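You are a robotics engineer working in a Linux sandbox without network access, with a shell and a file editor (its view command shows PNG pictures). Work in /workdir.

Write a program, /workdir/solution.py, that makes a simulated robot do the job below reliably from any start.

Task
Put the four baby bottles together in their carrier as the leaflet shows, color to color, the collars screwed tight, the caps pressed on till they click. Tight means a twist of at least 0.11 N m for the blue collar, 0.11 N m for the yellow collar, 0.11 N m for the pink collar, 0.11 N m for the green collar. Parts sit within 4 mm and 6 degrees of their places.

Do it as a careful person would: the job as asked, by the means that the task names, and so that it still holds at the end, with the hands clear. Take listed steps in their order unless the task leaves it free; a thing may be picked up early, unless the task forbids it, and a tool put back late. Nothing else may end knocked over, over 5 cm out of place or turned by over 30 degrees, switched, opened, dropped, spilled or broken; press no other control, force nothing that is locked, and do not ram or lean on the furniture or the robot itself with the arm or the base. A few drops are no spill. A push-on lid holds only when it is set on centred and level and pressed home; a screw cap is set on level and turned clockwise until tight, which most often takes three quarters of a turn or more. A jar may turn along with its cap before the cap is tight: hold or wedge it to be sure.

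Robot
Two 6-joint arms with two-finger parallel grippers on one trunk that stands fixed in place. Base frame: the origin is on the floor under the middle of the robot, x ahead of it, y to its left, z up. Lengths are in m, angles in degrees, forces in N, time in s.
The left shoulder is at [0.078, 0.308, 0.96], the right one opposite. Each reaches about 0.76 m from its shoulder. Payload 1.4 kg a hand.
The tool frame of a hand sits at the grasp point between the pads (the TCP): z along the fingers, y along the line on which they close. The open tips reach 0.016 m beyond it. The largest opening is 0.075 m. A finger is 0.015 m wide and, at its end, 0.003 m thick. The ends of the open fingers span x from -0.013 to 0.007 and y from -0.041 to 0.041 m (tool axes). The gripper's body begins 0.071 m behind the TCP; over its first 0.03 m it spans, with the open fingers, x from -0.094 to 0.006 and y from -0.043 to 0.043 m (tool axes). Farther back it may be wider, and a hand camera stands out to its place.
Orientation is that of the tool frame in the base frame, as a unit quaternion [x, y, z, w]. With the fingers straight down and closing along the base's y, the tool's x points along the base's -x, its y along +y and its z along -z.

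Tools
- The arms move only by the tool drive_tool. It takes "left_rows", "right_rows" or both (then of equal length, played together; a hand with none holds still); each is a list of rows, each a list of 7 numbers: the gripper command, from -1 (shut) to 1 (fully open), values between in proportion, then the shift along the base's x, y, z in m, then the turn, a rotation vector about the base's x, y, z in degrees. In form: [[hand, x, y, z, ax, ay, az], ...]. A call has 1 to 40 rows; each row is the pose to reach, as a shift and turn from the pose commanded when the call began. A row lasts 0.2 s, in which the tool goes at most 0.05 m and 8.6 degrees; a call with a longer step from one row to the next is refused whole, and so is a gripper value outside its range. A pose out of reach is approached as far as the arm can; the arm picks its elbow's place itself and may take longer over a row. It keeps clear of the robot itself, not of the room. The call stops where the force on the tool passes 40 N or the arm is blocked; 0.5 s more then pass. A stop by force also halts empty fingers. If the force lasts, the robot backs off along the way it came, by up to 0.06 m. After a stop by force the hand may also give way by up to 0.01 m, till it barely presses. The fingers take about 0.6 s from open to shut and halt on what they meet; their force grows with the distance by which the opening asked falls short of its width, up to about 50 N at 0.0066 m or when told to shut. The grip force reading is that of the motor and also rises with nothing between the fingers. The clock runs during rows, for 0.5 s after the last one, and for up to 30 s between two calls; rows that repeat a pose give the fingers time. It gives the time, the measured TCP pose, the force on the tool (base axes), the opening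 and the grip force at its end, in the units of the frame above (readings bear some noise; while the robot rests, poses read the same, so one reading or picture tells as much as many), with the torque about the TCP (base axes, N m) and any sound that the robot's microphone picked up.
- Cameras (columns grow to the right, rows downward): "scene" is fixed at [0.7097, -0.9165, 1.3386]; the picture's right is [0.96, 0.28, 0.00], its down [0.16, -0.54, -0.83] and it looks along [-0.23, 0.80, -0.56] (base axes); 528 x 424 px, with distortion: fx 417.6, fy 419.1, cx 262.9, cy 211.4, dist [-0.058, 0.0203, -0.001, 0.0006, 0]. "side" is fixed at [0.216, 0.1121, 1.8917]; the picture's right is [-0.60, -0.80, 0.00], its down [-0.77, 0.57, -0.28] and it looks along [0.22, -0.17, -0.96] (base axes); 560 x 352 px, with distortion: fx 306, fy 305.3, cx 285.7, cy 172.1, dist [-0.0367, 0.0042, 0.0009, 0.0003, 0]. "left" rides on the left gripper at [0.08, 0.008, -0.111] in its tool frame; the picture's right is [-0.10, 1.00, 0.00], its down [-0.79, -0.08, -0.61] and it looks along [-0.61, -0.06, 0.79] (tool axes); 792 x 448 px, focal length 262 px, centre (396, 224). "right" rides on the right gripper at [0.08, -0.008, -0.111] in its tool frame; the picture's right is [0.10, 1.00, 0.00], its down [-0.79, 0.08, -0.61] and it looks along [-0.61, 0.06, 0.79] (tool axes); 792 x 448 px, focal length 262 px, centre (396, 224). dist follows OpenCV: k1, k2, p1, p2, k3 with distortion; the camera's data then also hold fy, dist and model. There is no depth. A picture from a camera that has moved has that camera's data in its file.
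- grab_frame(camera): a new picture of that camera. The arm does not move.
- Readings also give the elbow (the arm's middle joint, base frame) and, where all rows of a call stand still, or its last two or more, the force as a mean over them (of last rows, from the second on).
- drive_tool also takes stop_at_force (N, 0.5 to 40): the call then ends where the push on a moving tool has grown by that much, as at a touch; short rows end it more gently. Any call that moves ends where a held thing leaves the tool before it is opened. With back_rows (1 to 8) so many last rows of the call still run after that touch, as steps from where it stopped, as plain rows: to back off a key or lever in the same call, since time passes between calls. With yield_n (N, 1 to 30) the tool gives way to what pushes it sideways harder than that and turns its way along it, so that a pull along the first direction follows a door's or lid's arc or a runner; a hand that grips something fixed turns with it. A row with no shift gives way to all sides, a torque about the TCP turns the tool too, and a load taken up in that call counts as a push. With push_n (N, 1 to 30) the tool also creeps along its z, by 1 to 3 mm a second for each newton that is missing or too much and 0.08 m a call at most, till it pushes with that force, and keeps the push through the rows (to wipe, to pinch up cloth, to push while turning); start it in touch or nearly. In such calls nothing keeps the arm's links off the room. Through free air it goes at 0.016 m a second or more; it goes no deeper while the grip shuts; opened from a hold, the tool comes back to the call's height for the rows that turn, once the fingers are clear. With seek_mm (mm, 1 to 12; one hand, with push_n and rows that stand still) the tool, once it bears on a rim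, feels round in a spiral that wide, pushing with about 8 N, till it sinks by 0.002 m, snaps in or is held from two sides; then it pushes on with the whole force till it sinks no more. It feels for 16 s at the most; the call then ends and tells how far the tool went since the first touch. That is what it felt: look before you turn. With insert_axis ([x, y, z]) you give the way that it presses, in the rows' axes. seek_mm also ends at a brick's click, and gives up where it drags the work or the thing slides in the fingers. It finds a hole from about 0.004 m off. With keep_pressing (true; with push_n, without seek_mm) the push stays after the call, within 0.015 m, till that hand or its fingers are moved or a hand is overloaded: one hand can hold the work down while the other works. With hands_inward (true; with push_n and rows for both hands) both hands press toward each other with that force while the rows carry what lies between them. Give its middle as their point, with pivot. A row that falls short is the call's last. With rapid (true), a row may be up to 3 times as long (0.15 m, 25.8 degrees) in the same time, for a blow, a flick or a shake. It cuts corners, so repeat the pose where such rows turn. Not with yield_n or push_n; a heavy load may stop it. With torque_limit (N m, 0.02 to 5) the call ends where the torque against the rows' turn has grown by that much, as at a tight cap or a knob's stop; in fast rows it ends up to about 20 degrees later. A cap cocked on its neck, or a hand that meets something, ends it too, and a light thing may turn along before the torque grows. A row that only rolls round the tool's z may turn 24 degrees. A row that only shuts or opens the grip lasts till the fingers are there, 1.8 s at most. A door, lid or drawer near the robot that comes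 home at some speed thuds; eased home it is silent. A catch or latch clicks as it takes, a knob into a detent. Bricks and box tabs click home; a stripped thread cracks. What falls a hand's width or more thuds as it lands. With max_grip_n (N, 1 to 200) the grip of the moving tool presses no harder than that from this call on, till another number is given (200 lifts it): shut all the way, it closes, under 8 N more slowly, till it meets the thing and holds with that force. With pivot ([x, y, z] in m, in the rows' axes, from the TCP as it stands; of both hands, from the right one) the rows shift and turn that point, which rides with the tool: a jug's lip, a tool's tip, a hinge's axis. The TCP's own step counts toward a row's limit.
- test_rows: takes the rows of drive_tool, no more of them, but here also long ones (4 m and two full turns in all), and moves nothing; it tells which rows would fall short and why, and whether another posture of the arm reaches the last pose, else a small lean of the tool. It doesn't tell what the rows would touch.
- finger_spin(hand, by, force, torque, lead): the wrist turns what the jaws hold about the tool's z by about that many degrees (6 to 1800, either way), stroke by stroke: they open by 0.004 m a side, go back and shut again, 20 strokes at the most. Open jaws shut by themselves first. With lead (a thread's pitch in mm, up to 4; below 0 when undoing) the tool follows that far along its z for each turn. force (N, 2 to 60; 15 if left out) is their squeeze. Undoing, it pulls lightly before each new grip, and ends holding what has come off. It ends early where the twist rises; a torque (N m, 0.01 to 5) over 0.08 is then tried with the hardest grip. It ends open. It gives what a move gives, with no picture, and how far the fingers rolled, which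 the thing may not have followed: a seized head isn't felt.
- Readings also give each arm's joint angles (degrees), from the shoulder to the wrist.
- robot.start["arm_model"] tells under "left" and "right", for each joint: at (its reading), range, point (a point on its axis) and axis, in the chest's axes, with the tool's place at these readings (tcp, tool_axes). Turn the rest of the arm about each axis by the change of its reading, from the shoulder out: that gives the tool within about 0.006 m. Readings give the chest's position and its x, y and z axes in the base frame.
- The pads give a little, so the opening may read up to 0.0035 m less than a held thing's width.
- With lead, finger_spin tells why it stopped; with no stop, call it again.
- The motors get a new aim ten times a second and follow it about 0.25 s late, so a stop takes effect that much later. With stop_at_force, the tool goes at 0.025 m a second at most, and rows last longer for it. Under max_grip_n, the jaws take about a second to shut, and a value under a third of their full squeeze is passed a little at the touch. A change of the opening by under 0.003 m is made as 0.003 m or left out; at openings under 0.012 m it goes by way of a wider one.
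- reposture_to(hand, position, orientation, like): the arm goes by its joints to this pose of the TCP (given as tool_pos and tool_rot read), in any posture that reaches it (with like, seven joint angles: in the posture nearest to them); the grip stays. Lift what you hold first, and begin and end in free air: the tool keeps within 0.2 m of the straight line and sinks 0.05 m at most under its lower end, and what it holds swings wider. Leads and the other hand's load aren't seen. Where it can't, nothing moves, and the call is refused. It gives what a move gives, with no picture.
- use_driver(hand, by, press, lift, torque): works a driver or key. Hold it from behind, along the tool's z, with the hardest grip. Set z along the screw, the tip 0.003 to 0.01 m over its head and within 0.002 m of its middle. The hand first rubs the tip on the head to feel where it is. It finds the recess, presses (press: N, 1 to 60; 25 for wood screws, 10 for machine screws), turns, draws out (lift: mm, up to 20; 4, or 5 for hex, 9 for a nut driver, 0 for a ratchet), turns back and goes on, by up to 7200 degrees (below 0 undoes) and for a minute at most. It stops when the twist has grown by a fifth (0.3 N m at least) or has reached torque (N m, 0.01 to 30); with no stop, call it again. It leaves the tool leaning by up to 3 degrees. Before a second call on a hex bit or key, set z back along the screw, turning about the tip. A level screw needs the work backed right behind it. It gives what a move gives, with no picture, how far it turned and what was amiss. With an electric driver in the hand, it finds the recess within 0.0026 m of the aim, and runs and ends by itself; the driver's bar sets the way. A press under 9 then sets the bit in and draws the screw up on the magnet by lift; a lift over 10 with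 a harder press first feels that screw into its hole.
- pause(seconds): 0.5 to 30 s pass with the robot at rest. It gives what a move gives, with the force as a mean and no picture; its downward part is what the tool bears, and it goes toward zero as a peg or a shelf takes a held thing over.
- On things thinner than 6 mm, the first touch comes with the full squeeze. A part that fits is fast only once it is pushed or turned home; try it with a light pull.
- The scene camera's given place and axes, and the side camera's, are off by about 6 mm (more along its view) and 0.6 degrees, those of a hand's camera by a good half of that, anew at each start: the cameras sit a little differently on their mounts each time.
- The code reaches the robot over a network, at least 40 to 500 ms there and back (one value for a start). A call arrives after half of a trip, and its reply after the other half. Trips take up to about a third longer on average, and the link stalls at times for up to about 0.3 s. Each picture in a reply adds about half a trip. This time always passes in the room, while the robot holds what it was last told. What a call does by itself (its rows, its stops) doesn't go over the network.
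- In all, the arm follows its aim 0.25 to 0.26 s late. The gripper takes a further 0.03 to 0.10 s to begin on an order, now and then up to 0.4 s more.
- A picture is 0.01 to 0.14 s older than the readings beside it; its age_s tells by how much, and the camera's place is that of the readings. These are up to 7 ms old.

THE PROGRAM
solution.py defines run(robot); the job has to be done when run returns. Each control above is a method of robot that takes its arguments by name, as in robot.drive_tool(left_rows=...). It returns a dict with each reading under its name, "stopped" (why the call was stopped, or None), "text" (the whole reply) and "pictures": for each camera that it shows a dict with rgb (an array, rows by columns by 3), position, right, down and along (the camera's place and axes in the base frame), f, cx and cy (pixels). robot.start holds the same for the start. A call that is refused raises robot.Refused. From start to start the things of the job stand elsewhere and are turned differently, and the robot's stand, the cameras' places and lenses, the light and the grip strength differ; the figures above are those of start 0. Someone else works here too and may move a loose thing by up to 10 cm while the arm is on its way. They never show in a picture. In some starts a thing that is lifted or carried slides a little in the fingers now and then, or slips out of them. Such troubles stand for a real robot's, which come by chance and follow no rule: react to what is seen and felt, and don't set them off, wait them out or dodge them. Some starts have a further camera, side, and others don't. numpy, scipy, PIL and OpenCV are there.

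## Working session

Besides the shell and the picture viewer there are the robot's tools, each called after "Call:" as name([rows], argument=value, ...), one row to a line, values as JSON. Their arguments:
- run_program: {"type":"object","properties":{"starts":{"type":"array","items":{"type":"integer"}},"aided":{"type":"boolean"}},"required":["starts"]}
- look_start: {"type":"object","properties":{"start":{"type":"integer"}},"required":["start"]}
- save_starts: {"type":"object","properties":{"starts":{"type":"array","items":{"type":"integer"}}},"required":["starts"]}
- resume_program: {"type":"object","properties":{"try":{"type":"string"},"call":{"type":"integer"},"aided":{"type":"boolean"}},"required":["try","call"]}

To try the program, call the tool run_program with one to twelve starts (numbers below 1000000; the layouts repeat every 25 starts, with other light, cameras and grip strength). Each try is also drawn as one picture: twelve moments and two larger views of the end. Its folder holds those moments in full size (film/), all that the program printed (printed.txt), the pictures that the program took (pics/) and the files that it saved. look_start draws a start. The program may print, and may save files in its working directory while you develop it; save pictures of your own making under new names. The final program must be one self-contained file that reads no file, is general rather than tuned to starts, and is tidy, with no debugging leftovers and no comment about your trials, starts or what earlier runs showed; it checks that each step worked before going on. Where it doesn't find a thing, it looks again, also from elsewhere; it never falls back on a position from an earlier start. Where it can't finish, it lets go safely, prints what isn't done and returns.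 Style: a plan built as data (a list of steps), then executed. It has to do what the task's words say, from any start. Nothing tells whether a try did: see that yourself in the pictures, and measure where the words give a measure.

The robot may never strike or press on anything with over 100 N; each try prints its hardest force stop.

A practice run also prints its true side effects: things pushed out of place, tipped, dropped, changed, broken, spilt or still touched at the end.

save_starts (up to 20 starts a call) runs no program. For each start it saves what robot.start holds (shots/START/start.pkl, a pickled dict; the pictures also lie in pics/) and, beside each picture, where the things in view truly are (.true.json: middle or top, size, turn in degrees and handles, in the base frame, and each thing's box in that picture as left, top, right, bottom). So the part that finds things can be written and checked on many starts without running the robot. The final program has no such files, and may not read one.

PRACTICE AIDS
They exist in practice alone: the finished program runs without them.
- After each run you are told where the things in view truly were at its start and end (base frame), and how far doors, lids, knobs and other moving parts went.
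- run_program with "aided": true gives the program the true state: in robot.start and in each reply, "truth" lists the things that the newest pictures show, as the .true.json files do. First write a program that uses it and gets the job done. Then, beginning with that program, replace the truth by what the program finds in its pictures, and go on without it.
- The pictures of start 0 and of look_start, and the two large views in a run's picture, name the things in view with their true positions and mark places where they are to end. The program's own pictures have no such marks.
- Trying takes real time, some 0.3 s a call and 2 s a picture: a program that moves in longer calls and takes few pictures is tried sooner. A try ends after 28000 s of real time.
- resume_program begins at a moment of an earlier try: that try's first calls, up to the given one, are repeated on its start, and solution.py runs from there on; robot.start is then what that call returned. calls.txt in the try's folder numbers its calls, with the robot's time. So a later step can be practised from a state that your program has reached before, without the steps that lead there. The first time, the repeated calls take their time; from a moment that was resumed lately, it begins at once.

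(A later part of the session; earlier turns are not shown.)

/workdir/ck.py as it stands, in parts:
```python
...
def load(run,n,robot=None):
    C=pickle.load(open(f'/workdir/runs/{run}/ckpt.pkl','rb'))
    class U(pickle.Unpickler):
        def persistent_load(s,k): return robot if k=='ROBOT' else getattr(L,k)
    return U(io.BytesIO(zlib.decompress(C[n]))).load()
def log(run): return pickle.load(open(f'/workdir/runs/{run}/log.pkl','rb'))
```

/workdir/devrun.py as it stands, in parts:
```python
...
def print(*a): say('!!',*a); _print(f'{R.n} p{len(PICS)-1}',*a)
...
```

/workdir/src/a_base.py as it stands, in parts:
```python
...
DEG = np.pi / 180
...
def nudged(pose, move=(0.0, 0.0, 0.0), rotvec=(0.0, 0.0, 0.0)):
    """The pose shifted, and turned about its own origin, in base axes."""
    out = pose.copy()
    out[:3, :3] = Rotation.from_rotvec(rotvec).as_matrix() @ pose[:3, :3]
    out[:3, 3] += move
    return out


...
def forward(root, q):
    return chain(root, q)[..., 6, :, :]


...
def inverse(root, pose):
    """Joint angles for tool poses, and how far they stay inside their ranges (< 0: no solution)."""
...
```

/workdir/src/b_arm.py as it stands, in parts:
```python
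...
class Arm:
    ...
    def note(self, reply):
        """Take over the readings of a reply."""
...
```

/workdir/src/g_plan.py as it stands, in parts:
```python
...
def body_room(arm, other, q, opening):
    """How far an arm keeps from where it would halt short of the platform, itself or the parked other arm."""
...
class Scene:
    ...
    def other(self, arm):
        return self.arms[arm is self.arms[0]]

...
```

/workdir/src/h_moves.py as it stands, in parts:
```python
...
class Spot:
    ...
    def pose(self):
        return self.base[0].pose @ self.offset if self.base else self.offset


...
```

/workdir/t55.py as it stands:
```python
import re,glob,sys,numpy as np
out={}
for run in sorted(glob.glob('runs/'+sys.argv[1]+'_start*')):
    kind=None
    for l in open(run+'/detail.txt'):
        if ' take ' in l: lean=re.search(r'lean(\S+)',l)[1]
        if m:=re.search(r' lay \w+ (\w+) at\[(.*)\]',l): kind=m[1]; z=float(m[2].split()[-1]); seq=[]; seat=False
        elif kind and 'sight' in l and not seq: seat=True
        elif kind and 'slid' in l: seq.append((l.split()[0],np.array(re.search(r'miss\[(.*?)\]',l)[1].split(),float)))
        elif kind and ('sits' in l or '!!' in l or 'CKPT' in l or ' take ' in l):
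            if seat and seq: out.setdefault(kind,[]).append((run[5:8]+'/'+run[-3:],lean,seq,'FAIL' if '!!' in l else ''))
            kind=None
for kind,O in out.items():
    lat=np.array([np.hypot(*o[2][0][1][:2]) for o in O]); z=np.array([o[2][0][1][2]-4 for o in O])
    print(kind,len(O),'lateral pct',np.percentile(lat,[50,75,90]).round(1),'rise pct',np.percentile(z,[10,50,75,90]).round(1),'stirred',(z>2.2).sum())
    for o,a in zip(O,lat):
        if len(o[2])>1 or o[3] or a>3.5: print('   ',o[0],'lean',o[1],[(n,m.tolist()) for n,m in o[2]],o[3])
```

```bash
cd /workdir; cp -r src bak/src_033; python t55.py 033 2>&1 | tail -30; sed -n '1,400p' runs/033_start177/detail.txt | grep -n 'CKPT put cap' ; awk '/CKPT put cap blue/,/CKPT inspect/' runs/033_start177/detail.txt | cut -c1-150 | grep -v 'shut\|lay' | head -150
```

```text
    033/178 lean 30 [('316', [3.6, -0.7, 2.7])] 
    033/178 lean 45 [('353', [2.2, 2.8, 5.1])] 
    033/186 lean 0 [('268', [-0.2, -1.0, 10.0]), ('278', [0.1, -1.2, 0.5])] 
    033/192 lean 7 [('357', [-0.0, -2.5, 7.2]), ('369', [0.4, 0.6, 1.6])] 
collar 49 lateral pct [1.5 2.3 3.2] rise pct [-0.2  0.7  1.5  3.6] stirred 6
    033/177 lean 38 [('426', [4.4, 2.1, 8.0])] 
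    033/178 lean 45 [('518', [3.6, 0.7, 5.3])] 
    033/178 lean 7 [('585', [1.3, 0.9, 13.2]), ('596', [-0.1, 0.1, 12.8])] 
    033/180 lean 45 [('371', [3.7, 7.0, 14.5])] 
    033/187 lean 30 [('418', [2.8, 4.3, 4.9])] 
    033/194 lean 38 [('612', [7.0, 3.4, 6.1])] 
cap 50 lateral pct [2.2 3.  5.1] rise pct [-1.7 -0.1  2.6  3.8] stirred 17
    033/175 lean 45 [('713', [4.2, 2.5, 6.2])] 
    033/175 lean 23 [('774', [0.5, 3.7, 7.2]), ('785', [1.7, 3.7, 3.2])] 
    033/177 lean -22 [('786', [-5.1, 1.2, 12.0]), ('797', [-1.5, 0.6, 11.0]), ('808', [-2.5, 1.9, 11.3]), ('819', [-1.9, 1.1, 11.0])] FAIL
    033/178 lean 52 [('663', [3.3, -1.5, 2.3])] 
    033/178 lean 38 [('692', [3.7, 3.3, 6.5])] 
    033/178 lean 15 [('754', [1.2, 3.4, 5.9]), ('764', [1.5, 1.0, 6.2])] 
    033/180 lean 38 [('673', [0.8, 2.1, 8.5]), ('684', [3.1, 4.7, 6.7])] 
    033/180 lean -30 [('717', [2.6, 1.6, 6.8]), ('728', [5.0, 2.8, 11.5]), ('739', [2.0, 2.1, 11.3]), ('750', [2.4, 3.7, 10.3])] 
    033/185 lean 38 [('765', [4.0, 7.4, 8.2]), ('776', [4.5, 4.9, 8.1])] 
    033/185 lean -15 [('809', [2.1, -0.2, 5.3]), ('820', [-2.9, 5.5, 9.9])] 
    033/186 lean 30 [('664', [3.8, 2.7, 5.4])] 
    033/187 lean 38 [('692', [0.8, 5.0, 8.1]), ('703', [0.6, 6.0, 8.4]), ('714', [2.1, 2.4, 3.9])] 
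    033/193 lean 7 [('702', [1.6, -1.2, 6.9]), ('713', [1.3, 0.3, 2.5])] 
    033/193 lean 30 [('744', [6.3, 1.3, 6.6])] 
    033/193 lean 15 [('773', [0.8, 2.4, 6.6]), ('784', [2.4, 0.5, 1.7])] 
    033/194 lean 60 [('711', [3.9, 4.4, 8.0])] 
    033/194 lean 7 [('742', [2.1, 0.6, 4.9]), ('752', [0.8, 1.0, 2.7])] 
    033/194 lean 30 [('779', [5.3, -0.1, 3.0])] 
688 t1313 p173 CKPT put cap blue
688 t1313 p173   take blue cap right cost0.4 w46 lean38 at[ 316.1 -401.5  770.1] tilt16 lane[ 0.  0. 48.] open62
690 t1319 p174    sight blue cap s0.73 n97 p1.01 d[ 0.6  0.8 -0. ] a1.4 T[-0.2  0.3  0.1] tilt 14/15
692 t1322 p174    slid miss[-1.2  0.6  0. ] F[0.  0.1 1.6]
695 t1326 p175    hold blue cap s0.67 n76 p0.93 d[-1.  -0.4  1.1] a0.5 T[ 0.4  0.4 -1.4] tilt 14/15
697 t1332 p176    hold blue cap s0.65 n75 p0.91 d[-0.7 -0.   1. ] a0.0 T[-0.9  0.9 -1.7] tilt 0/1
697 t1332 p176    sight blue bottle s0.67 n194 p0.98 d[-1.1  0.8  0.2] a0.2 T[-1.3  0.8 -0.7] tilt 0/0
699 t1334 p177    hold blue cap s0.64 n75 p0.91 d[ 0.6  0.  -0.5] a1.4 T[-3.7  1.3 -1.1] tilt 1/1
699 t1334 p177    sight blue bottle s0.67 n60 p1.01 d[1.5 3.7 1.9] a0.1 T[-1.8  2.5  0.2] tilt 0/2
702 t1339 p177    slid miss[1.2 2.3 7.5] F[2.8 4.6 3.6]
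705 t1349 p178    hold blue cap s0.62 n81 p0.91 d[ 1.3 -0.2 -1.5] a1.9 T[-2.1 -1.4  0. ] tilt 1/2
705 t1349 p178    sight blue bottle s0.71 n85 p0.97 d[-0.4 -3.3 -0.5] a0.1 T[-1.2  0.2  0.7] tilt 0/0
705 t1349 p178    inserted cap True rise2.8 aside4.3 tilt0.9
708 t1352 p179    sight blue bottle s0.72 n68 p0.98 d[ 0.2 -1.6 -0. ] a0.1 T[-1.  -1.4  0.7] tilt 0/0
708 t1352 p179    sits blue cap True s0.40 n98 miss[ 0.9 -1.3  2.3] a1.5 T[ -6.6 -11.1   3.1] tilt 1/17
708 t1352 p179 CKPT press cap blue
711 t1360 p180    sight blue bottle s0.40 n233 p0.92 d[-0.2  0.6 -0.4] a0.2 T[-1.2 -0.8  0.3] tilt 0/0 MULTI
714 t1366 p180    slid miss[-0.6  0.2  1.8] F[ 3.2 -2.6  0.7]
715 t1368 p180    bear [ -0.  -0. -22.] F[-2.   0.8 18.9] Mz0.02 d[-3.6  2.9 -7. ]
716 t1370 p180    bear [ -0.  -0. -31.] F[-0.3 -1.1 27.7] Mz0.03 d[ -6.8   4.7 -13.9]
717 t1372 p180    bear [-0. -0. -0.] F[-1.4  1.3 -0.6] Mz-0.01 d[-2.9  3.3 -1.6]
724 t1382 p183    refit blue cap True d[ 2.6 11.9 -3.2] T[-1.9 -0.9 -1.8] tilt 18/18
724 t1382 p183 !! Could not press the blue cap: the blue cap did not click and has to be set on anew.
724 t1382 p183 CLEAR
724 t1382 p183 CKPT put cap blue
724 t1382 p183   take blue cap left cost0.2 w46 lean7 at[449.1 132.1 894.2] tilt18 lane[ 4.1 19.  61. ] open62
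726 t1385 p184    sight blue cap s0.62 n107 p1.01 d[0.5 3.  1.9] a2.3 T[-1.4  2.1  0.1] tilt 16/18
728 t1389 p184    slid miss[-1.2  0.2 -0.7] F[0.  1.1 0.4]
731 t1393 p185    hold blue cap s0.72 n73 p0.94 d[-1.9 -1.   2. ] a4.8 T[-1.7  1.  -1.7] tilt 19/18
733 t1397 p186    hold blue cap s0.69 n74 p0.86 d[-0.9 -0.1  1.4] a0.3 T[-1.3 -1.2 -1. ] tilt 1/0
733 t1397 p186    sight blue bottle s0.57 n217 p0.92 d[ 0.2  0.  -0. ] a0.4 T[-1.  -0.8  0.2] tilt 0/0
735 t1399 p187    hold blue cap s0.66 n73 p0.88 d[-0.3 -0.   0.8] a0.8 T[-1.7  0.2 -0.9] tilt 1/1
735 t1399 p187    sight blue bottle s0.64 n122 p0.96 d[ 0.5  0.9 -0.1] a0.1 T[-0.5  0.1  0.1] tilt 0/0
738 t1404 p187    ## heard: snap
738 t1404 p187    slid miss[-1.2 -1.6  2.3] F[ 2.7 -0.7  4.2]
739 t1404 p188    hold blue cap s0.60 n74 p0.89 d[ 0.2 -0.1  0.4] a1.1 T[-3.1 -1.5  0.5] tilt 1/0
739 t1404 p188    sight blue bottle s0.65 n112 p1.01 d[ 0.3 -2.2 -0.2] a0.2 T[-1.2 -1.2 -0.1] tilt 0/0
739 t1404 p188    inserted cap True rise-1.0 aside3.0 tilt0.9
742 t1408 p189    sight blue bottle s0.63 n116 p0.95 d[-0.   1.3 -0.1] a0.2 T[-0.2  0.1 -0.1] tilt 0/0
742 t1408 p189    sits blue cap True s0.61 n106 miss[ 1.6 -2.4 -0.7] a2.4 T[-3.   0.8  1.4] tilt 2/0
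742 t1408 p189 CKPT put cap yellow
742 t1408 p189   take yellow cap right cost0.1 w46 lean23 at[ 339.4 -327.4  774. ] tilt0 lane[ 0.  0. 48.] open62
745 t1413 p190    sight yellow cap s0.66 n100 p1.01 d[-0.1  1.8  0. ] a0.2
747 t1417 p190    slid miss[-0.1 -0.1  0.1] F[0.  0.2 1.4]
750 t1421 p191    hold yellow cap s0.73 n72 p0.92 d[-2.3 -0.4  2.2] a0.3
752 t1426 p192    hold yellow cap s0.75 n72 p0.92 d[-0.8  0.2  1.2] a0.1
752 t1426 p192    sight yellow bottle s0.63 n230 p0.92 d[-0.6 -0.6 -0.4] a0.3 T[-1.3 -0.1  0.5] tilt 0/0
754 t1428 p193    hold yellow cap s0.71 n78 p0.93 d[ 0.6 -0.1 -0.8] a0.3
754 t1428 p193    sight yellow bottle s0.69 n105 p0.99 d[ 0.5 -0.2  0.6] a0.2 T[-0.8 -0.3  1.1] tilt 0/0
757 t1433 p193    slid miss[1.2 2.4 2.6] F[1.4 0.3 3.3]
758 t1433 p194    hold yellow cap s0.69 n78 p0.94 d[ 0.9 -0.  -0.8] a1.1
758 t1433 p194    sight yellow bottle s0.73 n102 p0.94 d[0.2 0.9 0.6] a0.1 T[-0.5 -0.4  1.7] tilt 0/1
758 t1433 p194    inserted cap True rise-2.2 aside0.7 tilt0.5
761 t1436 p195    sight yellow bottle s0.69 n129 p0.97 d[-1.3 -0.4 -0.1] a0.1 T[-1.8 -0.8  1.7] tilt 0/0
761 t1436 p195    sits yellow cap True s0.71 n100 miss[ 1.2 -0.2 -1.6] a0.3
761 t1436 p195 CKPT press cap yellow
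764 t1445 p196    sight yellow bottle s0.63 n238 p0.82 d[ 1.   0.2 -0.1] a0.7 T[-0.8 -0.6  1.5] tilt 1/0
767 t1452 p196    slid miss[-0.2 -1.5 -0.5] F[-1.7  1.  -1.3]
768 t1454 p196    ## heard: snap
768 t1454 p196    bear [ -0.  -0. -22.] F[-1.4  0.6 18.1] Mz0.00 d[-2.1  0.5 -8.9]
769 t1455 p196    bear [-0. -0. -0.] F[-2.6  2.1 -2.3] Mz-0.01 d[-2.8 -0.  -4.5]
771 t1457 p197    sight yellow bottle s0.61 n238 p0.74 d[ 0.1  0.4 -1.1] a0.7 T[-0.7 -0.1  0.5] tilt 1/0
771 t1457 p197    sits yellow cap True s0.75 n110 miss[ 0.3 -2.6  2.6] a3.6
771 t1457 p197 CKPT put cap pink
771 t1457 p197   take pink cap right cost0.8 w46 lean-22 at[ 213.  -408.3  769.4] tilt12 lane[ 0.  0. 48.] open62
774 t1463 p198    sight pink cap s0.74 n94 p1.01 d[-0.  -1.   1.5] a0.3
776 t1466 p198    slid miss[-0.9  1.1  0.7] F[0.4 0.8 1.6]
779 t1471 p199    hold pink cap s0.73 n90 p0.89 d[-1.  -0.2  2.3] a0.8
781 t1475 p200    hold pink cap s0.68 n90 p0.90 d[-0.3 -0.4  1.1] a1.7
781 t1475 p200    sight white carrier s0.60 n1094 p0.55 d[-0.8  0.8 -2. ] a0.3 T[-1.4  0.2 -2. ] tilt 0/0
783 t1478 p201    hold pink cap s0.74 n91 p0.89 d[ 0.9 -0.5 -0.7] a1.4
783 t1478 p201    sight pink bottle s0.70 n74 p0.87 d[0.9 1.3 0. ] a0.1 T[-0.3  2.5 -1.5] tilt 0/0
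786 t1483 p201    slid miss[-5.1  1.2 12. ] F[3.2 0.7 7. ]
788 t1493 p201    inserted cap False rise5.8 aside5.9 tilt1.5
790 t1495 p202    hold pink cap s0.60 n90 p0.89 d[1.5 0.2 0.4] a6.2
790 t1495 p202    sight white carrier s0.61 n1068 p0.36 d[-0.3  0.4  0.2] a0.3 T[-1.7  0.6 -1.8] tilt 0/0
792 t1497 p203    hold pink cap s0.67 n92 p0.88 d[-1.1  0.5 -0.3] a3.4
792 t1497 p203    sight white carrier s0.58 n932 p0.75 d[ 0.6 -0.7 -0.1] a0.4 T[-1.1 -0.1 -1.8] tilt 0/0
794 t1499 p204    hold pink cap s0.71 n89 p0.89 d[ 0.1 -0.2  0.1] a1.0
794 t1499 p204    sight white carrier s0.57 n801 p0.85 d[0.3 0.9 0.8] a0.3 T[-0.8  0.8 -1.1] tilt 0/0
797 t1505 p204    slid miss[-1.5  0.6 11. ] F[1.5 0.3 5.6]
799 t1515 p204    inserted cap False rise7.2 aside2.3 tilt1.6
801 t1517 p205    hold pink cap s0.78 n86 p0.88 d[-0.4  0.4 -0.2] a2.6
801 t1517 p205    sight white carrier s0.59 n744 p0.62 d[-1.1 -0.4  0.1] a0.4 T[-1.9  0.3 -0.9] tilt 0/0
803 t1518 p206    hold pink cap s0.79 n86 p0.88 d[-0.1  0.1  0. ] a0.3
803 t1518 p206    sight white carrier s0.58 n701 p0.53 d[ 0.5 -0.6 -1. ] a0.3 T[-1.4 -0.3 -1.9] tilt 0/0
805 t1520 p207    hold pink cap s0.79 n86 p0.88 d[-0.1 -0.1 -0.1] a0.5
805 t1520 p207    sight white carrier s0.56 n708 p0.84 d[0.3 1.3 0.3] a0.3 T[-1.2  1.  -1.7] tilt 0/0
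808 t1526 p207    slid miss[-2.5  1.9 11.3] F[1.3 0.1 5.4]
810 t1536 p207    inserted cap False rise6.8 aside5.0 tilt2.2
812 t1538 p208    hold pink cap s0.56 n92 p0.88 d[ 2.8  0.5 -3.8] a5.0
812 t1538 p208    sight white carrier s0.60 n620 p0.53 d[-0.2 -0.2  0.1] a0.3 T[-1.4  0.7 -1.6] tilt 0/0
814 t1539 p209    hold pink cap s0.73 n91 p0.91 d[-1.5 -0.4  2.8] a1.3
814 t1539 p209    sight white carrier s0.58 n624 p0.55 d[ 0.2 -0.7  0.3] a0.3 T[-1.1 -0.  -1.2] tilt 0/0
816 t1542 p210    hold pink cap s0.72 n91 p0.90 d[ 0.1 -0.1 -0. ] a0.2
816 t1542 p210    sight white carrier s0.54 n687 p0.73 d[ 0.8 -0.2 -0.1] a0.4 T[-0.4 -0.2 -1.3] tilt 0/0
819 t1547 p210    slid miss[-1.9  1.1 11. ] F[ 2.6 -0.9  5.9]
821 t1558 p210    inserted cap False rise6.8 aside2.5 tilt2.2
823 t1560 p211    hold pink cap s0.72 n90 p0.91 d[ 0.1 -0.2 -0.3] a0.7
823 t1560 p211    sight white carrier s0.56 n604 p0.66 d[-1.6  1.4 -0.5] a0.4 T[-2.   1.2 -1.8] tilt 0/0
823 t1560 p211 !! Could not put the pink cap: the pink cap does not go onto its seat.
823 t1560 p211 CLEAR
827 t1568 p211    slid miss[-0.1  0.   2.6] F[-5.8 -1.3  2. ]
829 t1571 p211 SURVEY
887 t1652 p239    sight blue bottle s0.54 n762 p0.96 d[-0.3 -0.4 -1.7] a0.6 T[-0.8  0.  -1.8] tilt 1/0
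887 t1652 p239    sits blue cap True s0.65 n562 miss[ 0.2  0.3 -1.6] a0.9 T[-1.   0.5 -1.3] tilt 0/0
887 t1652 p239    sight yellow bottle s0.59 n903 p0.96 d[ 0.   0.1 -1.5] a0.1 T[-1.1  0.2 -1. ] tilt 0/0
887 t1652 p239    sits yellow cap True s0.60 n595 miss[-0.4  0.4 -0.5] a1.2
887 t1652 p239    sight pink bottle s0.58 n923 p0.96 d[-1.5 -2.5 -1.5] a0.3 T[-1.7 -0.4 -1.1] tilt 0/0
887 t1652 p239    sits pink collar True s0.61 n586 miss[ 0.2 -0.4 -0. ] a0.1
887 t1652 p239    sight green bottle s0.64 n820 p0.91 d[-0.2  0.1 -2.1] a0.4 T[-0.9 -0.9 -1. ] tilt 0/0
887 t1652 p239    sits green collar True s0.67 n557 miss[ 0.1  0.  -0.1] a0.9
887 t1652 p239 located []
887 t1652 p239 CKPT put cap green
887 t1652 p239   take green cap right cost0.1 w46 lean0 at[ 427.  -411.3  769.5] tilt11 lane[ 0.  0. 48.] open62
889 t1661 p240    sight green cap s0.68 n108 p1.00 d[-0.3  1.8  0.4] a0.7
891 t1664 p240    slid miss[ 0.1  0.6 -0.5] F[ 0.5 -1.   1.6]
894 t1668 p241    hold green cap s0.57 n69 p0.95 d[-2.1 -0.3  2. ] a1.0
896 t1674 p242    hold green cap s0.68 n70 p0.91 d[-0.9  0.1  1.4] a0.4
896 t1674 p242    sight green bottle s0.59 n201 p0.71 d[1.  1.2 0.2] a0.3 T[ 0.1  0.4 -0.8] tilt 0/0
898 t1677 p243    hold green cap s0.69 n80 p0.90 d[ 1.6 -0.2 -1.4] a0.7
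898 t1677 p243    sight green bottle s0.71 n126 p0.68 d[ 0.3 -0.3  0.5] a0.1 T[ 0.4  0.1 -0.3] tilt 0/0
901 t1682 p243    slid miss[ 0.  -1.1  4.1] F[1.  1.8 6.7]
902 t1682 p244    hold green cap s0.70 n79 p0.92 d[ 0.3  0.  -0.3] a0.2
902 t1682 p244    sight green bottle s0.75 n121 p0.65 d[ 0.2 -0.4  0.3] a0.1 T[ 0.6  0.7 -0. ] tilt 0/0
902 t1682 p244    inserted cap True rise-0.2 aside1.5 tilt0.6
905 t1685 p245    sight green bottle s0.71 n129 p0.60 d[-0.3 -0.6  0.1] a0.2 T[0.3 0.1 0. ] tilt 0/0
905 t1685 p245    sits green cap True s0.81 n108 miss[ 1.5 -0.   0.7] a1.0
905 t1685 p245 CKPT press cap green
907 t1687 p246    sight green bottle s0.67 n237 p0.70 d[-0.6 -0.5  0.6] a0.3 T[-0.3 -0.4  0.6] tilt 0/0
910 t1692 p246    slid miss[ 0.3  0.3 -0.3] F[-0.1  1.6  1.7]
911 t1694 p246    ## heard: snap
911 t1694 p246    bear [ -0.  -0. -22.] F[ 1.   1.2 19.8] Mz-0.02 d[ 0.4  0.6 -5.2]
912 t1696 p246    bear [-0. -0. -0.] F[-0.3 -1.1 -0.1] Mz0.03 d[-0.3 -0.5 -3.1]
914 t1698 p247    sight green bottle s0.62 n237 p0.68 d[-0.2 -0.2 -0.3] a0.6 T[-0.5 -0.6  0.3] tilt 1/0
914 t1698 p247    sits green cap True s0.81 n112 miss[1.7 0.1 3. ] a3.2
914 t1698 p247 CKPT press cap blue
917 t1704 p248    sight blue bottle s0.62 n251 p0.91 d[ 1.2 -1.3  0.4] a0.4 T[ 0.4 -1.3 -1.4] tilt 0/0
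920 t1710 p248    slid miss[-2.   1.  -1.4] F[-0.1  0.6  0. ]
921 t1712 p248    bear [ -0.  -0. -22.] F[ 2.6 -0.1 22. ] Mz0.00 d[-3.4 -0.3 -7. ]
922 t1713 p248    bear [-0. -0. -0.] F[-0.8  0.4 -1.9] Mz0.00 d[-2.8  2.  -1.9]
924 t1715 p249    sight blue bottle s0.64 n244 p0.77 d[-0.6  0.3  0.1] a0.4 T[-0.2 -1.  -1.2] tilt 0/0
924 t1715 p249    sits blue cap True s0.62 n108 miss[-0.7 -2.7  2.6] a3.8 T[-2.2  1.8  1.5] tilt 4/0
924 t1715 p249 CKPT put cap pink
924 t1715 p249   take pink cap right cost0.0 w46 lean7 at[407.9 -92.5 765. ] tilt0 lane[ 0.  0. 48.] open62
927 t1722 p250    sight pink cap s0.79 n106 p1.01 d[-1.6  0.6  0.9] a0.2
929 t1725 p250    slid miss[-0.7 -0.5 -1.8] F[ 2.9  1.9 -0.1]
932 t1729 p251    hold pink cap s0.70 n68 p0.95 d[-2.6 -0.3  2.3] a0.4
934 t1732 p252    hold pink cap s0.69 n68 p0.92 d[-1.   0.   1.5] a0.1
934 t1732 p252    sight pink bottle s0.61 n200 p0.83 d[0.2 0.1 0.7] a0.2 T[-1.5 -0.3 -0.5] tilt 0/0
```

```bash
cd /workdir && cat t55.py; python t55.py 032; python t55.py 033 | head -14
```

```text
import re,glob,sys,numpy as np
out={}
for run in sorted(glob.glob('runs/'+sys.argv[1]+'_start*')):
    kind=None
    for l in open(run+'/detail.txt'):
        if ' take ' in l: lean=re.search(r'lean(\S+)',l)[1]
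        if m:=re.search(r' lay \w+ (\w+) at\[(.*)\]',l): kind=m[1]; z=float(m[2].split()[-1]); seq=[]; seat=False
        elif kind and 'sight' in l and not seq: seat=True
        elif kind and 'slid' in l: seq.append((l.split()[0],np.array(re.search(r'miss\[(.*?)\]',l)[1].split(),float)))
        elif kind and ('sits' in l or '!!' in l or 'CKPT' in l or ' take ' in l):
            if seat and seq: out.setdefault(kind,[]).append((run[5:8]+'/'+run[-3:],lean,seq,'FAIL' if '!!' in l else ''))
            kind=None
for kind,O in out.items():
    lat=np.array([np.hypot(*o[2][0][1][:2]) for o in O]); z=np.array([o[2][0][1][2]-4 for o in O])
    print(kind,len(O),'lateral pct',np.percentile(lat,[50,75,90]).round(1),'rise pct',np.percentile(z,[10,50,75,90]).round(1),'stirred',(z>2.2).sum())
    for o,a in zip(O,lat):
        if len(o[2])>1 or o[3] or a>3.5: print('   ',o[0],'lean',o[1],[(n,m.tolist()) for n,m in o[2]],o[3])
bottle 48 lateral pct [1.6 2.3 2.9] rise pct [-0.4  0.2  0.6  1.1] stirred 0
    032/147 lean 68 [('129', [3.1, -2.6, 3.1])] 
tube 48 lateral pct [2.2 3.1 3.8] rise pct [-1.1 -0.1  0.9  3.4] stirred 8
    032/149 lean 52 [('252', [5.3, -3.3, 10.5])] 
    032/157 lean 52 [('229', [3.7, -0.4, 4.0])] 
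    032/158 lean 75 [('193', [2.1, -3.7, 4.8])] 
    032/159 lean 45 [('274', [2.1, -3.1, 3.7])] 
    032/166 lean 45 [('189', [2.9, -2.7, 3.4])] 
    032/166 lean -30 [('211', [0.7, 4.0, 11.7])] 
    032/166 lean 38 [('245', [2.9, -3.6, 2.7])] 
nipple 48 lateral pct [1.2 2.4 6.4] rise pct [-1.7 -0.8  0.2  4.5] stirred 5
    032/147 lean 52 [('382', [7.5, 7.2, 15.9]), ('391', [2.2, 4.1, 5.3])] 
    032/149 lean 30 [('405', [2.5, 2.6, 4.6])] 
    032/151 lean 45 [('336', [5.6, 9.6, 16.9]), ('345', [6.9, 7.6, 16.3]), ('354', [0.5, 2.9, 4.6])] 
    032/154 lean 0 [('367', [-5.1, -1.4, 2.7])] 
    032/156 lean 45 [('300', [3.4, 1.7, 3.5])] 
    032/157 lean 0 [('268', [-2.3, 2.7, 2.7])] 
    032/157 lean 38 [('306', [4.8, 3.5, 3.9])] 
    032/158 lean 38 [('288', [14.6, -6.0, 15.8]), ('297', [11.3, -7.6, 16.1]), ('306', [3.7, -1.0, 4.8])] 
    032/158 lean 52 [('325', [4.4, 6.2, 17.0]), ('336', [8.6, 1.0, 16.1]), ('345', [-0.0, 0.0, 5.6])] 
    032/166 lean 7 [('285', [-0.7, 1.0, 2.9]), ('295', [-0.3, -2.1, 2.5])] 
    032/171 lean 38 [('320', [8.3, 8.3, 16.0]), ('329', [1.0, 2.3, 4.7])] 
collar 48 lateral pct [1.3 2.2 4.4] rise pct [-1.1  0.5  1.8  6.7] stirred 11
    032/149 lean 52 [('424', [8.9, 2.4, 14.3]), ('434', [5.3, 0.9, 8.3])] 
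    032/149 lean 30 [('571', [5.9, 3.8, 8.0])] 
    032/156 lean 60 [('564', [4.3, 3.3, 8.6])] 
    032/158 lean 23 [('434', [3.9, 0.9, 10.6])] 
    032/158 lean 38 [('505', [8.9, 7.2, 12.6]), ('513', [5.6, 7.3, 14.7]), ('522', [4.0, 3.8, 7.1])] 
    032/159 lean 38 [('408', [15.4, -2.8, 13.6]), ('417', [4.5, -1.3, 6.0])] 
cap 51 lateral pct [1.6 2.3 4.4] rise pct [-2.1 -0.8  0.4  2.3] stirred 6
    032/147 lean 38 [('715', [2.8, 5.1, 7.0]), ('725', [1.4, 1.2, 2.5])] 
    032/148 lean 30 [('735', [2.7, 3.5, 7.2]), ('746', [2.0, 0.7, 4.8])] 
    032/149 lean 7 [('760', [3.9, 1.9, 4.2])] 
    032/156 lean 23 [('786', [5.9, 3.0, 5.0])] 
    032/157 lean 15 [('673', [4.5, 1.7, 4.6])] 
    032/157 lean 0 [('814', [-1.4, 0.8, 7.0]), ('825', [-0.8, -1.8, 2.8])] 
    032/158 lean 60 [('755', [4.0, 0.2, 9.8])] 
    032/164 lean 7 [('750', [3.0, 2.3, 4.6]), ('760', [2.7, 1.4, 5.0])] 
    032/166 lean 38 [('682', [4.6, 2.6, 6.0])] 
    032/171 lean 38 [('724', [2.5, 4.8, 3.6])] 
bottle 49 lateral pct [1.3 1.9 2.5] rise pct [-0.6  0.3  0.6  1.1] stirred 2
    033/187 lean 68 [('238', [2.1, -3.5, 5.1]), ('247', [2.1, -3.5, 5.1])] 
tube 48 lateral pct [2.3 3.  4.1] rise pct [-1.1 -0.1  0.5  1.6] stirred 4
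    033/175 lean 45 [('250', [3.6, 0.4, 3.3])] 
    033/175 lean 68 [('290', [1.2, -5.1, 4.9])] 
    033/180 lean 45 [('224', [1.3, -4.4, 3.2])] 
    033/187 lean 52 [('306', [4.1, 0.7, 2.8])] 
    033/188 lean 60 [('340', [3.5, -2.5, 3.9])] 
    033/190 lean 45 [('223', [2.9, -2.9, 3.9])] 
    033/192 lean 60 [('165', [3.8, 0.7, 4.1])] 
    033/194 lean 45 [('210', [5.4, 2.9, 9.5])] 
    033/194 lean 45 [('250', [3.5, -1.1, 4.5])] 
nipple 48 lateral pct [1.3 2.5 3.2] rise pct [-1.7 -0.7 -0.1  0.6] stirred 3
    033/178 lean 30 [('316', [3.6, -0.7, 2.7])] 
```

```bash
cd /workdir && awk '/CKPT put collar blue/,/CKPT put collar yellow/' runs/033_start193/detail.txt | cut -c1-150 | head -90; grep -n -B12 -A6 'blue bottle is not where' runs/033_start193/detail.txt | cut -c1-150
```

```text
304 t600 p102 CKPT put collar blue
304 t600 p102   take blue collar right cost0.0 w48 lean7 at[ 453.4 -265.1  758.4] tilt0 lane[ 0.  0. 32.] open64
306 t605 p103    sight blue collar s0.56 n196 p0.81 d[0.9 0.5 0.6] a0.2 T[-0.7  0.4  1. ] tilt 0/0
308 t609 p103    slid miss[-0.7 -2.3 -2.5] F[-1.8  0.5  1.2]
310 t613 p103    shut 47.9 f15.8 z769.1
312 t615 p104    hold blue collar s0.58 n177 p0.76 d[ 0.3 -0.1  1. ] a2.0 T[-1.6 -1.  -1. ] tilt 2/0
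312 t615 p104   lay blue collar at[400.7 -74.7 863.9]
314 t619 p105    hold blue collar s0.57 n178 p0.75 d[-0.5  0.1  0.9] a0.4 T[-1.4  0.9 -1.3] tilt 1/2
314 t619 p105    sight blue bottle s0.50 n229 p0.94 d[ 0.   0.4 -0.5] a0.7 T[-1.9  0.5  0.2] tilt 1/0 MULTI
316 t622 p106    hold blue collar s0.59 n149 p0.84 d[-0.2 -0.   0.5] a1.9 T[-1.2  0.6 -0.6] tilt 2/3
316 t622 p106    sight blue bottle s0.64 n145 p0.92 d[ 1.1  0.  -1.1] a1.0 T[-0.9  0.6 -0.9] tilt 1/0
319 t628 p106    slid miss[0.3 0.4 4.6] F[-1.5 -2.1  4.1]
320 t628 p107    hold blue collar s0.63 n114 p0.90 d[-0.4  0.1  0.6] a0.3 T[-1.5  0.9 -0.8] tilt 1/1
320 t628 p107    sight blue bottle s0.71 n152 p0.87 d[-0.3  0.1  1.7] a1.5 T[-1.2  0.7  0.8] tilt 1/1
320 t628 p107    inserted collar True rise-0.6 aside0.4 tilt0.5
323 t632 p108    sight blue bottle s0.70 n158 p0.94 d[-0.1 -2.3  0.2] a0.2 T[-2.3  0.4  1. ] tilt 0/0
323 t632 p108    sits blue collar True s0.62 n139 miss[-0.3  0.2 -0.7] a1.2 T[-2.4  0.2 -0.1] tilt 1/0
323 t632 p108 CKPT screw collar blue
325 t634 p109    sight blue bottle s0.69 n277 p1.01 d[ 0.3 -0.4  0.8] a0.2 T[-2.  -0.   1.8] tilt 0/0
328 t643 p109    shut 47.9 f59.2 z880.0
329 t645 p109    bear [ -0.  -0. -20.] F[-1.3 -0.8 20.6] Mz0.00 d[-3.9 -0.7 -1.5]
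330 t647 p109    bear [ -0.  -0. -20.] F[-1.2 -0.1 22. ] Mz0.06 d[-3.1  1.7 -1.9]
331 t650 p109    bear [ -0.  -0. -20.] F[-0.1  0.3 19.6] Mz0.09 d[-1.7  2.8 -2.1]
332 t652 p109    bear [ -0.  -0. -20.] F[-0.6 -0.8 19.7] Mz0.07 d[ 0.8  1.6 -2.3]
333 t654 p109    bear [ -0.  -0. -20.] F[ 1.9  0.6 19.1] Mz-0.01 d[ 1.3  0.2 -2.4]
334 t657 p109    bear [ -0.  -0. -20.] F[ 1.6  0.  19.5] Mz-0.01 d[ 1.9 -1.5 -3. ]
335 t659 p109    bear [ -0.  -0. -20.] F[ 0.2  0.8 19.4] Mz0.02 d[-0.1 -1.5 -3.5]
336 t660 p109    bear [ -0.  -0. -20.] F[ 1.5 -0.1 20.3] Mz0.06 d[ 0.1 -3.2 -3.6]
337 t662 p109    bear [-0. -0. -0.] F[-2.5 -0.9  0.3] Mz-0.01 d[ 1.2 -1.6 -1.6]
341 t674 p109    shut 47.5 f59.3 z879.5
342 t675 p109    bear [ -0.  -0. -20.] F[-1.4 -1.2 19.9] Mz0.09 d[-2.1  0.1 -1.7]
343 t678 p109    bear [ -0.  -0. -20.] F[-1.  -1.3 21.2] Mz0.05 d[-1.8  0.7 -2.1]
344 t681 p109    bear [ -0.  -0. -20.] F[-3.  -1.6 19.6] Mz0.07 d[-0.7  0.4 -2.7]
345 t684 p109    bear [ -0.  -0. -20.] F[ 1.6  0.3 20.6] Mz0.05 d[-0.8  0.4 -3.2]
346 t687 p109    bear [ -0.  -0. -20.] F[-2.  -1.3 18.1] Mz0.08 d[-1.5 -0.3 -3.5]
347 t689 p109    bear [-0. -0. -0.] F[0.5 1.1 0.4] Mz-0.04 d[ 1.5  0.4 -0.9]
351 t700 p109    shut 46.9 f58.6 z878.5
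352 t702 p109    bear [ -0.  -0. -20.] F[-1.9 -2.1 19.4] Mz0.02 d[-2.7  1.3 -2.3]
353 t705 p109    bear [ -0.  -0. -20.] F[-1.8 -1.4 19.8] Mz0.05 d[-0.8  1.1 -3.2]
354 t709 p109    bear [ -0.  -0. -20.] F[ 1.5  2.1 18.3] Mz0.02 d[-0.6 -0.5 -3.5]
355 t712 p109    bear [ -0.  -0. -20.] F[ 1.8  1.2 18.1] Mz0.01 d[-0.3 -1.  -3.9]
356 t714 p109    bear [ -0.  -0. -20.] F[ 0.2 -0.5 18.6] Mz0.02 d[-1.6 -0.8 -4.2]
357 t716 p109    bear [-0. -0. -0.] F[1.2 0.8 0.1] Mz-0.01 d[ 0.2  0.1 -2.3]
361 t727 p109    shut 47.9 f58.9 z880.0
362 t729 p109    bear [ -0.  -0. -20.] F[ 0.5 -0.1 21.8] Mz0.05 d[-1.2 -1.1 -1.5]
363 t732 p109    bear [ -0.  -0. -20.] F[-2.2 -1.  21.3] Mz0.15 d[-2.4  0.5 -1.8]
364 t735 p109    bear [ -3.    5.2 -28. ] F[ 1.7 -4.7 27.9] Mz0.23 d[-5.8  2.9 -6.2]
365 t738 p109    bear [ -3.    5.2 -28. ] F[-4.6 -2.8  0.1] Mz0.04 d[-0.1  9.1  2.1]
366 t740 p109    bear [ -3.    5.2 -28. ] F[-3.9 -0.7  0.8] Mz0.13 d[-5.9 10.5  2.5]
367 t741 p109    ## right hand out of reach, approached as far as the arm can: row 3 (row 3: joint 4 at its end (1 is at the shoulder); short by 0.001
367 t741 p109 !! Could not screw the blue collar: a move fell short.
367 t741 p109 CLEAR
369 t744 p109 CKPT put collar yellow
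410-565 t1190 p134    bear [-0. -0. -0.] F[-2.3  0.7 -1.4] Mz0.02 d[-0.1  0.7 -0.3]
411-569 t1202 p134    shut 47.2 f58.5 z877.4
412-570 t1204 p134    bear [ -0.  -0. -20.] F[-1.1  0.7 21.4] Mz0.09 d[-0.7  2.  -1.6]
413-571 t1207 p134    bear [ -0.  -0. -20.] F[-1.6  0.7 20. ] Mz0.20 d[ 0.8  0.4 -0.3]
414-572 t1210 p134    bear [  3.   -5.2 -28. ] F[-3.2  3.8 26.6] Mz0.20 d[ 0.7 -1.9 -2.9]
415-573 t1212 p134    bear [  3.   -5.2 -28. ] F[ 0.6  2.6 28.1] Mz0.23 d[ 0.3 -2.6 -0.7]
416-574 t1214 p134    bear [  3.   -5.2 -28. ] F[-0.9  4.8 29.8] Mz0.23 d[-1.7 -2.7 -2.5]
417-575 t1216 p134    bear [ 0. -0. -0.] F[-2.3  1.8 -0.6] Mz0.03 d[-0.4 -0.6  0.3]
418-579 t1223 p135    sight green bottle s0.45 n282 p0.49 d[-0.1  2.1 -0.4] a0.6 T[-0.7  0.5 -0.9] tilt 1/0 MULTI
419-579 t1223 p135    sits green collar True s0.58 n131 miss[ 0.5 -0.4  1.3] a1.9
420-579 t1223 p135 CKPT screw collar blue
421-582 t1230 p136    sight blue bottle s0.15 n277 p0.06 d[-0.7 -0.7 -0.3] a0.3 T[19.3  8.3  1.5] tilt 0/0 MULTI
422:582 t1230 p136 !! Could not screw the blue collar: the blue bottle is not where it was.
423-582 t1230 p136 CLEAR
424-582 t1230 p136 SURVEY
425-640 t1321 p164    sight blue bottle s0.49 n1010 p0.95 d[-1.9 -0.  -2. ] a0.9 T[-2.  -0.1 -1.3] tilt 1/0 MULTI
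426-640 t1321 p164    sits blue collar True s0.58 n614 miss[-0.9  0.  -5.1] a1.1 T[-1.8 -0.  -0.9] tilt 1/0
427-640 t1321 p164    sight yellow bottle s0.35 n979 p0.79 d[11.   1.2  1.2] a0.4 T[-2.5 -2.4  0.6] tilt 0/0 MULTI
428-640 t1321 p164    sits yellow collar True s0.65 n586 miss[ 1.4 -2.5 -1.1] a0.9 T[-1.3 -0.2 -0.9] tilt 1/0
```

```bash
cd /workdir && cat ck.py; python - <<'EOF'
import pickle,numpy as np
np.set_printoptions(precision=4,suppress=True,linewidth=200)
P,R=pickle.load(open('runs/033_start193/log.pkl','rb'))
for n,name,k,o in R:
    if 362<=n<=369:
        rows=np.array(k.get('right_rows',[[0]*7])) if name=='drive_tool' else None
        print(n,name,None if rows is None else (len(rows),rows[0],rows[-1]))
        print('   ',o['time_s'],o['right_tool_pos'],o['right_joint angles'],o['right_ft_force'],o['right_moment'],o['right_gripper_width'],o['stopped'])
        ex=[l for l in o['text'].split('\n') if not l.startswith(('left_','right_','time_s','chest'))]
        print('   ',ex)
EOF
```

```text
"""load checkpoints offline: L,H=load('026_start102',604)"""
import pickle,io,zlib,types,sys,os
import numpy as np
np.set_printoptions(precision=1,suppress=True,linewidth=190)
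def lib():
    m=types.ModuleType('lib'); sys.modules['lib']=m
    for f in sorted(os.listdir('/workdir/src')):
        if f[1]=='_' and f.endswith('.py'): exec(compile(open('/workdir/src/'+f).read(),'/workdir/src/'+f,'exec'),m.__dict__)
    return m
L=lib()
def load(run,n,robot=None):
    C=pickle.load(open(f'/workdir/runs/{run}/ckpt.pkl','rb'))
    class U(pickle.Unpickler):
        def persistent_load(s,k): return robot if k=='ROBOT' else getattr(L,k)
    return U(io.BytesIO(zlib.decompress(C[n]))).load()
def log(run): return pickle.load(open(f'/workdir/runs/{run}/log.pkl','rb'))
362 drive_tool (4, array([-1.    , -0.0101,  0.0013, -0.0234, -0.7274,  3.6353, -0.572 ]), array([-1.    , -0.0335, -0.0088, -0.0588, -3.4315, 10.3211, -0.9234]))
    728.8 [0.4034, -0.0837, 0.8783] [35.6, 33.8, 0.0, 83.0, 68.3, 84.2, -109.0] [0.5, -0.1, 21.8] [-0.02, 0.07, 0.05] 0.0479 None
    ["right joints allow a turn about the tool's z of: [230.0, 0.0]"]
363 drive_tool (13, array([-1.,  0.,  0.,  0.,  0.,  0.,  0.]), array([ -1.    ,   0.0115,   0.0044,  -0.0021, -10.9103,  -8.5193, -65.14  ]))
    732.2 [0.4021, -0.0822, 0.8786] [35.0, 37.2, 0.0, 77.6, 63.0, 85.8, -43.7] [-2.2, -1.0, 21.3] [0.19, 0.02, 0.15] 0.0479 None
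    ["right joints allow a turn about the tool's z of: [170.0, -70.0]"]
364 drive_tool (8, array([-1.    , -0.033 ,  0.0208, -0.0176,  4.1865,  7.1   ,  0.6087]), array([ -1.    ,  -0.0238,   0.0196,  -0.0201,  -4.1744,   2.5199, -35.2997]))
    734.6 [0.3973, -0.0777, 0.8741] [34.2, 38.5, 0.0, 76.7, 61.0, 89.5, -9.8] [1.7, -4.7, 27.9] [-0.2, -0.1, 0.23] 0.0479 None
    ["right joints allow a turn about the tool's z of: [130.0, -110.0]"]
365 drive_tool (8, array([-1.    , -0.0044, -0.0004,  0.0032,  0.1706,  0.5158,  0.6337]), array([ -1.    ,  -0.0041,  -0.0087,   0.0064, -10.5277,  -2.3566, -34.6834]))
    737.5 [0.4041, -0.0724, 0.8827] [34.2, 41.8, 0.0, 69.2, 67.6, 98.0, 24.8] [-4.6, -2.8, 0.1] [0.27, -0.1, 0.04] 0.0479 None
    ["right joints allow a turn about the tool's z of: [90.0, -150.0]"]
366 drive_tool (8, array([-1.    ,  0.0018,  0.0039, -0.0029,  0.5861, -0.0739,  0.6258]), array([ -1.    ,  -0.0016,  -0.0061,  -0.0001, -10.1191,  -3.1466, -34.0753]))
    740.0 [0.3987, -0.0706, 0.8847] [33.9, 48.3, 0.0, 58.3, 82.3, 102.4, 59.2] [-3.9, -0.7, 0.8] [0.44, -0.14, 0.13] 0.0479 None
    ["right joints allow a turn about the tool's z of: [50.0, -20.0]"]
367 drive_tool (8, array([-1.    ,  0.0018,  0.0039, -0.0028,  0.5873, -0.0379,  0.5905]), array([ -1.    ,  -0.0055,  -0.0048,   0.0002,  -9.7877,  -2.9917, -33.6953]))
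    741.3 [0.3996, -0.071, 0.8843] [33.5, 48.9, 0.0, 57.5, 83.8, 102.4, 65.0] [-1.4, 0.2, 0.1] [0.44, -0.2, 0.14] 0.0479 None
    ['right hand out of reach, approached as far as the arm can: row 3 (row 3: joint 4 at its end (1 is at the shoulder); short by 0.001 m and 6.0 degrees)', "right joints allow a turn about the tool's z of: [50.0, 0.0]"]
368 drive_tool (3, array([-1.    , -0.0091,  0.    ,  0.0007, -0.1529,  2.094 ,  0.2662]), array([ 0.5973, -0.0091,  0.    ,  0.0007, -0.1529,  2.094 ,  0.2662]))
    743.0 [0.3812, -0.0901, 0.8846] [33.2, 48.4, 0.0, 60.0, 87.6, 103.7, 65.5] [3.0, 4.2, 2.1] [0.02, 0.06, -0.03] 0.0597 None
    ["right joints allow a turn about the tool's z of: [50.0, 0.0]"]
369 reposture_to None
    743.9 [0.3982, -0.0735, 0.8874] [33.5, 48.7, 0.0, 57.2, 84.8, 102.8, 65.4] [-6.5, -5.6, -1.5] [-0.04, 0.03, 0.0] 0.0597 None
    []
```

```bash
cd /workdir && cat > t59.py <<'EOF'
from ck import *
from lib import *
np.set_printoptions(precision=1,suppress=True,linewidth=200)
run,c0,a0,a1,name=sys.argv[1],int(sys.argv[2]),int(sys.argv[3]),int(sys.argv[4]),sys.argv[5]
H=load(run,c0); arm=[a for a in H.arms if a.name==name][0]; other=H.world.other(arm)
P,R=log(run); pose=forward(arm.nominal_root,arm.command)
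for n,nm,k,o in R:
    if c0<n<=a1 and nm=='drive_tool' and name+'_rows' in k:
        rows=np.array(k[name+'_rows']); poses=np.array([nudged(pose,r[1:4],r[4:]*DEG) for r in rows]); pose=poses[-1]
        arm.note(o)
        if n>=a0:
            q,room=inverse(arm.nominal_root,poses)
            print(n,'cmd',q[-1]/DEG,'read',arm.reading/DEG,'diff',(q[-1]-arm.reading)/DEG,'pos',pose[:3,3]*1e3,'F',arm.force)
            print('      room',room/DEG,'body',body_room(arm,other,q+arm.offset,0.05)*1e3)
EOF
python t59.py 033_start193 323 361 367 right
```

```text
361 cmd [  35.4   32.9   83.    68.7   -5.4 -109.2] read [  35.4   33.6   82.7   68.5   -5.7 -109.3] diff [ 0.  -0.7  0.3  0.2  0.3  0.1] pos [405.1 -86.5 884.9] F [ 0.8  1.8 -0.2]
      room [8.8 8.8 8.8] body [159.9 159.9 159.9]
362 cmd [  35.8   39.8   86.5   68.6   -8.7 -108.5] read [  35.7   33.8   83.1   68.2   -5.8 -108.9] diff [ 0.1  6.   3.5  0.4 -2.9  0.4] pos [371.6 -95.2 826.2] F [ 0.5 -0.1 21.8]
      room [9.5 9.5 9.5 9.5] body [147.  134.5 124.2 124.2]
363 cmd [ 34.8  43.4  81.1  60.3  -5.7 -42.3] read [ 35.   37.3  77.5  63.   -4.2 -43.7] diff [-0.2  6.   3.6 -2.7 -1.5  1.4] pos [383.1 -90.8 824.1] F [-2.2 -1.  21.3]
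      room [ 9.5 16.1 20.5 20.3 20.1 19.9 19.7 19.6 19.4 19.2 19.1 18.9 18.9] body [124.2 126.2 128.4 131.6 136.  141.9 148.9 156.1 163.7 165.2 165.2 165.2 165.2]
364 cmd [35.1 46.6 81.3 57.4 -6.9 -6.5] read [34.2 38.4 76.8 61.  -0.5 -9.8] diff [ 0.9  8.2  4.5 -3.6 -6.4  3.3] pos [359.3 -71.2 803.9] F [ 1.7 -4.7 27.9]
      room [19.8 19.4 19.3 19.2 19.1 19.  19.  19. ] body [142.4 146.7 147.8 149.5 143.1 136.5 130.5 130.5]
365 cmd [33.4 44.9 83.1 59.2 -0.4 27.4] read [34.2 41.9 69.1 67.6  8.  24.8] diff [-0.8  3.  14.  -8.4 -8.4  2.7] pos [355.2 -79.9 810.3] F [-4.6 -2.8  0.1]
      room [19.3 19.1 19.1 19.2 19.6 19.7 19.7 19.7] body [129.5 125.4 120.9 116.4 111.9 110.3 108.6 108.6]
366 cmd [32.1 43.7 85.1 62.6  4.6 61.5] read [33.9 48.3 58.3 82.3 12.4 59.2] diff [ -1.8  -4.7  26.8 -19.7  -7.8   2.2] pos [353.6 -86.  810.2] F [-3.9 -0.7  0.8]
      room [19.5 19.8 20.  20.1 20.2 20.4 20.5 20.5] body [108.5 107.5 107.2 107.6 108.7 110.5 113.2 113.2]
367 cmd [31.8 42.1 87.9 67.4  5.9 96.4] read [33.5 49.  57.3 83.9 12.4 65. ] diff [ -1.8  -6.9  30.6 -16.5  -6.5  31.3] pos [348.  -90.8 810.4] F [-1.4  0.2  0.1]
      room [20.3 20.7 20.9 21.1 21.3 21.4 20.6 20.6] body [113.2 116.5 120.7 125.6 131.2 137.5 140.2 140.2]
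```

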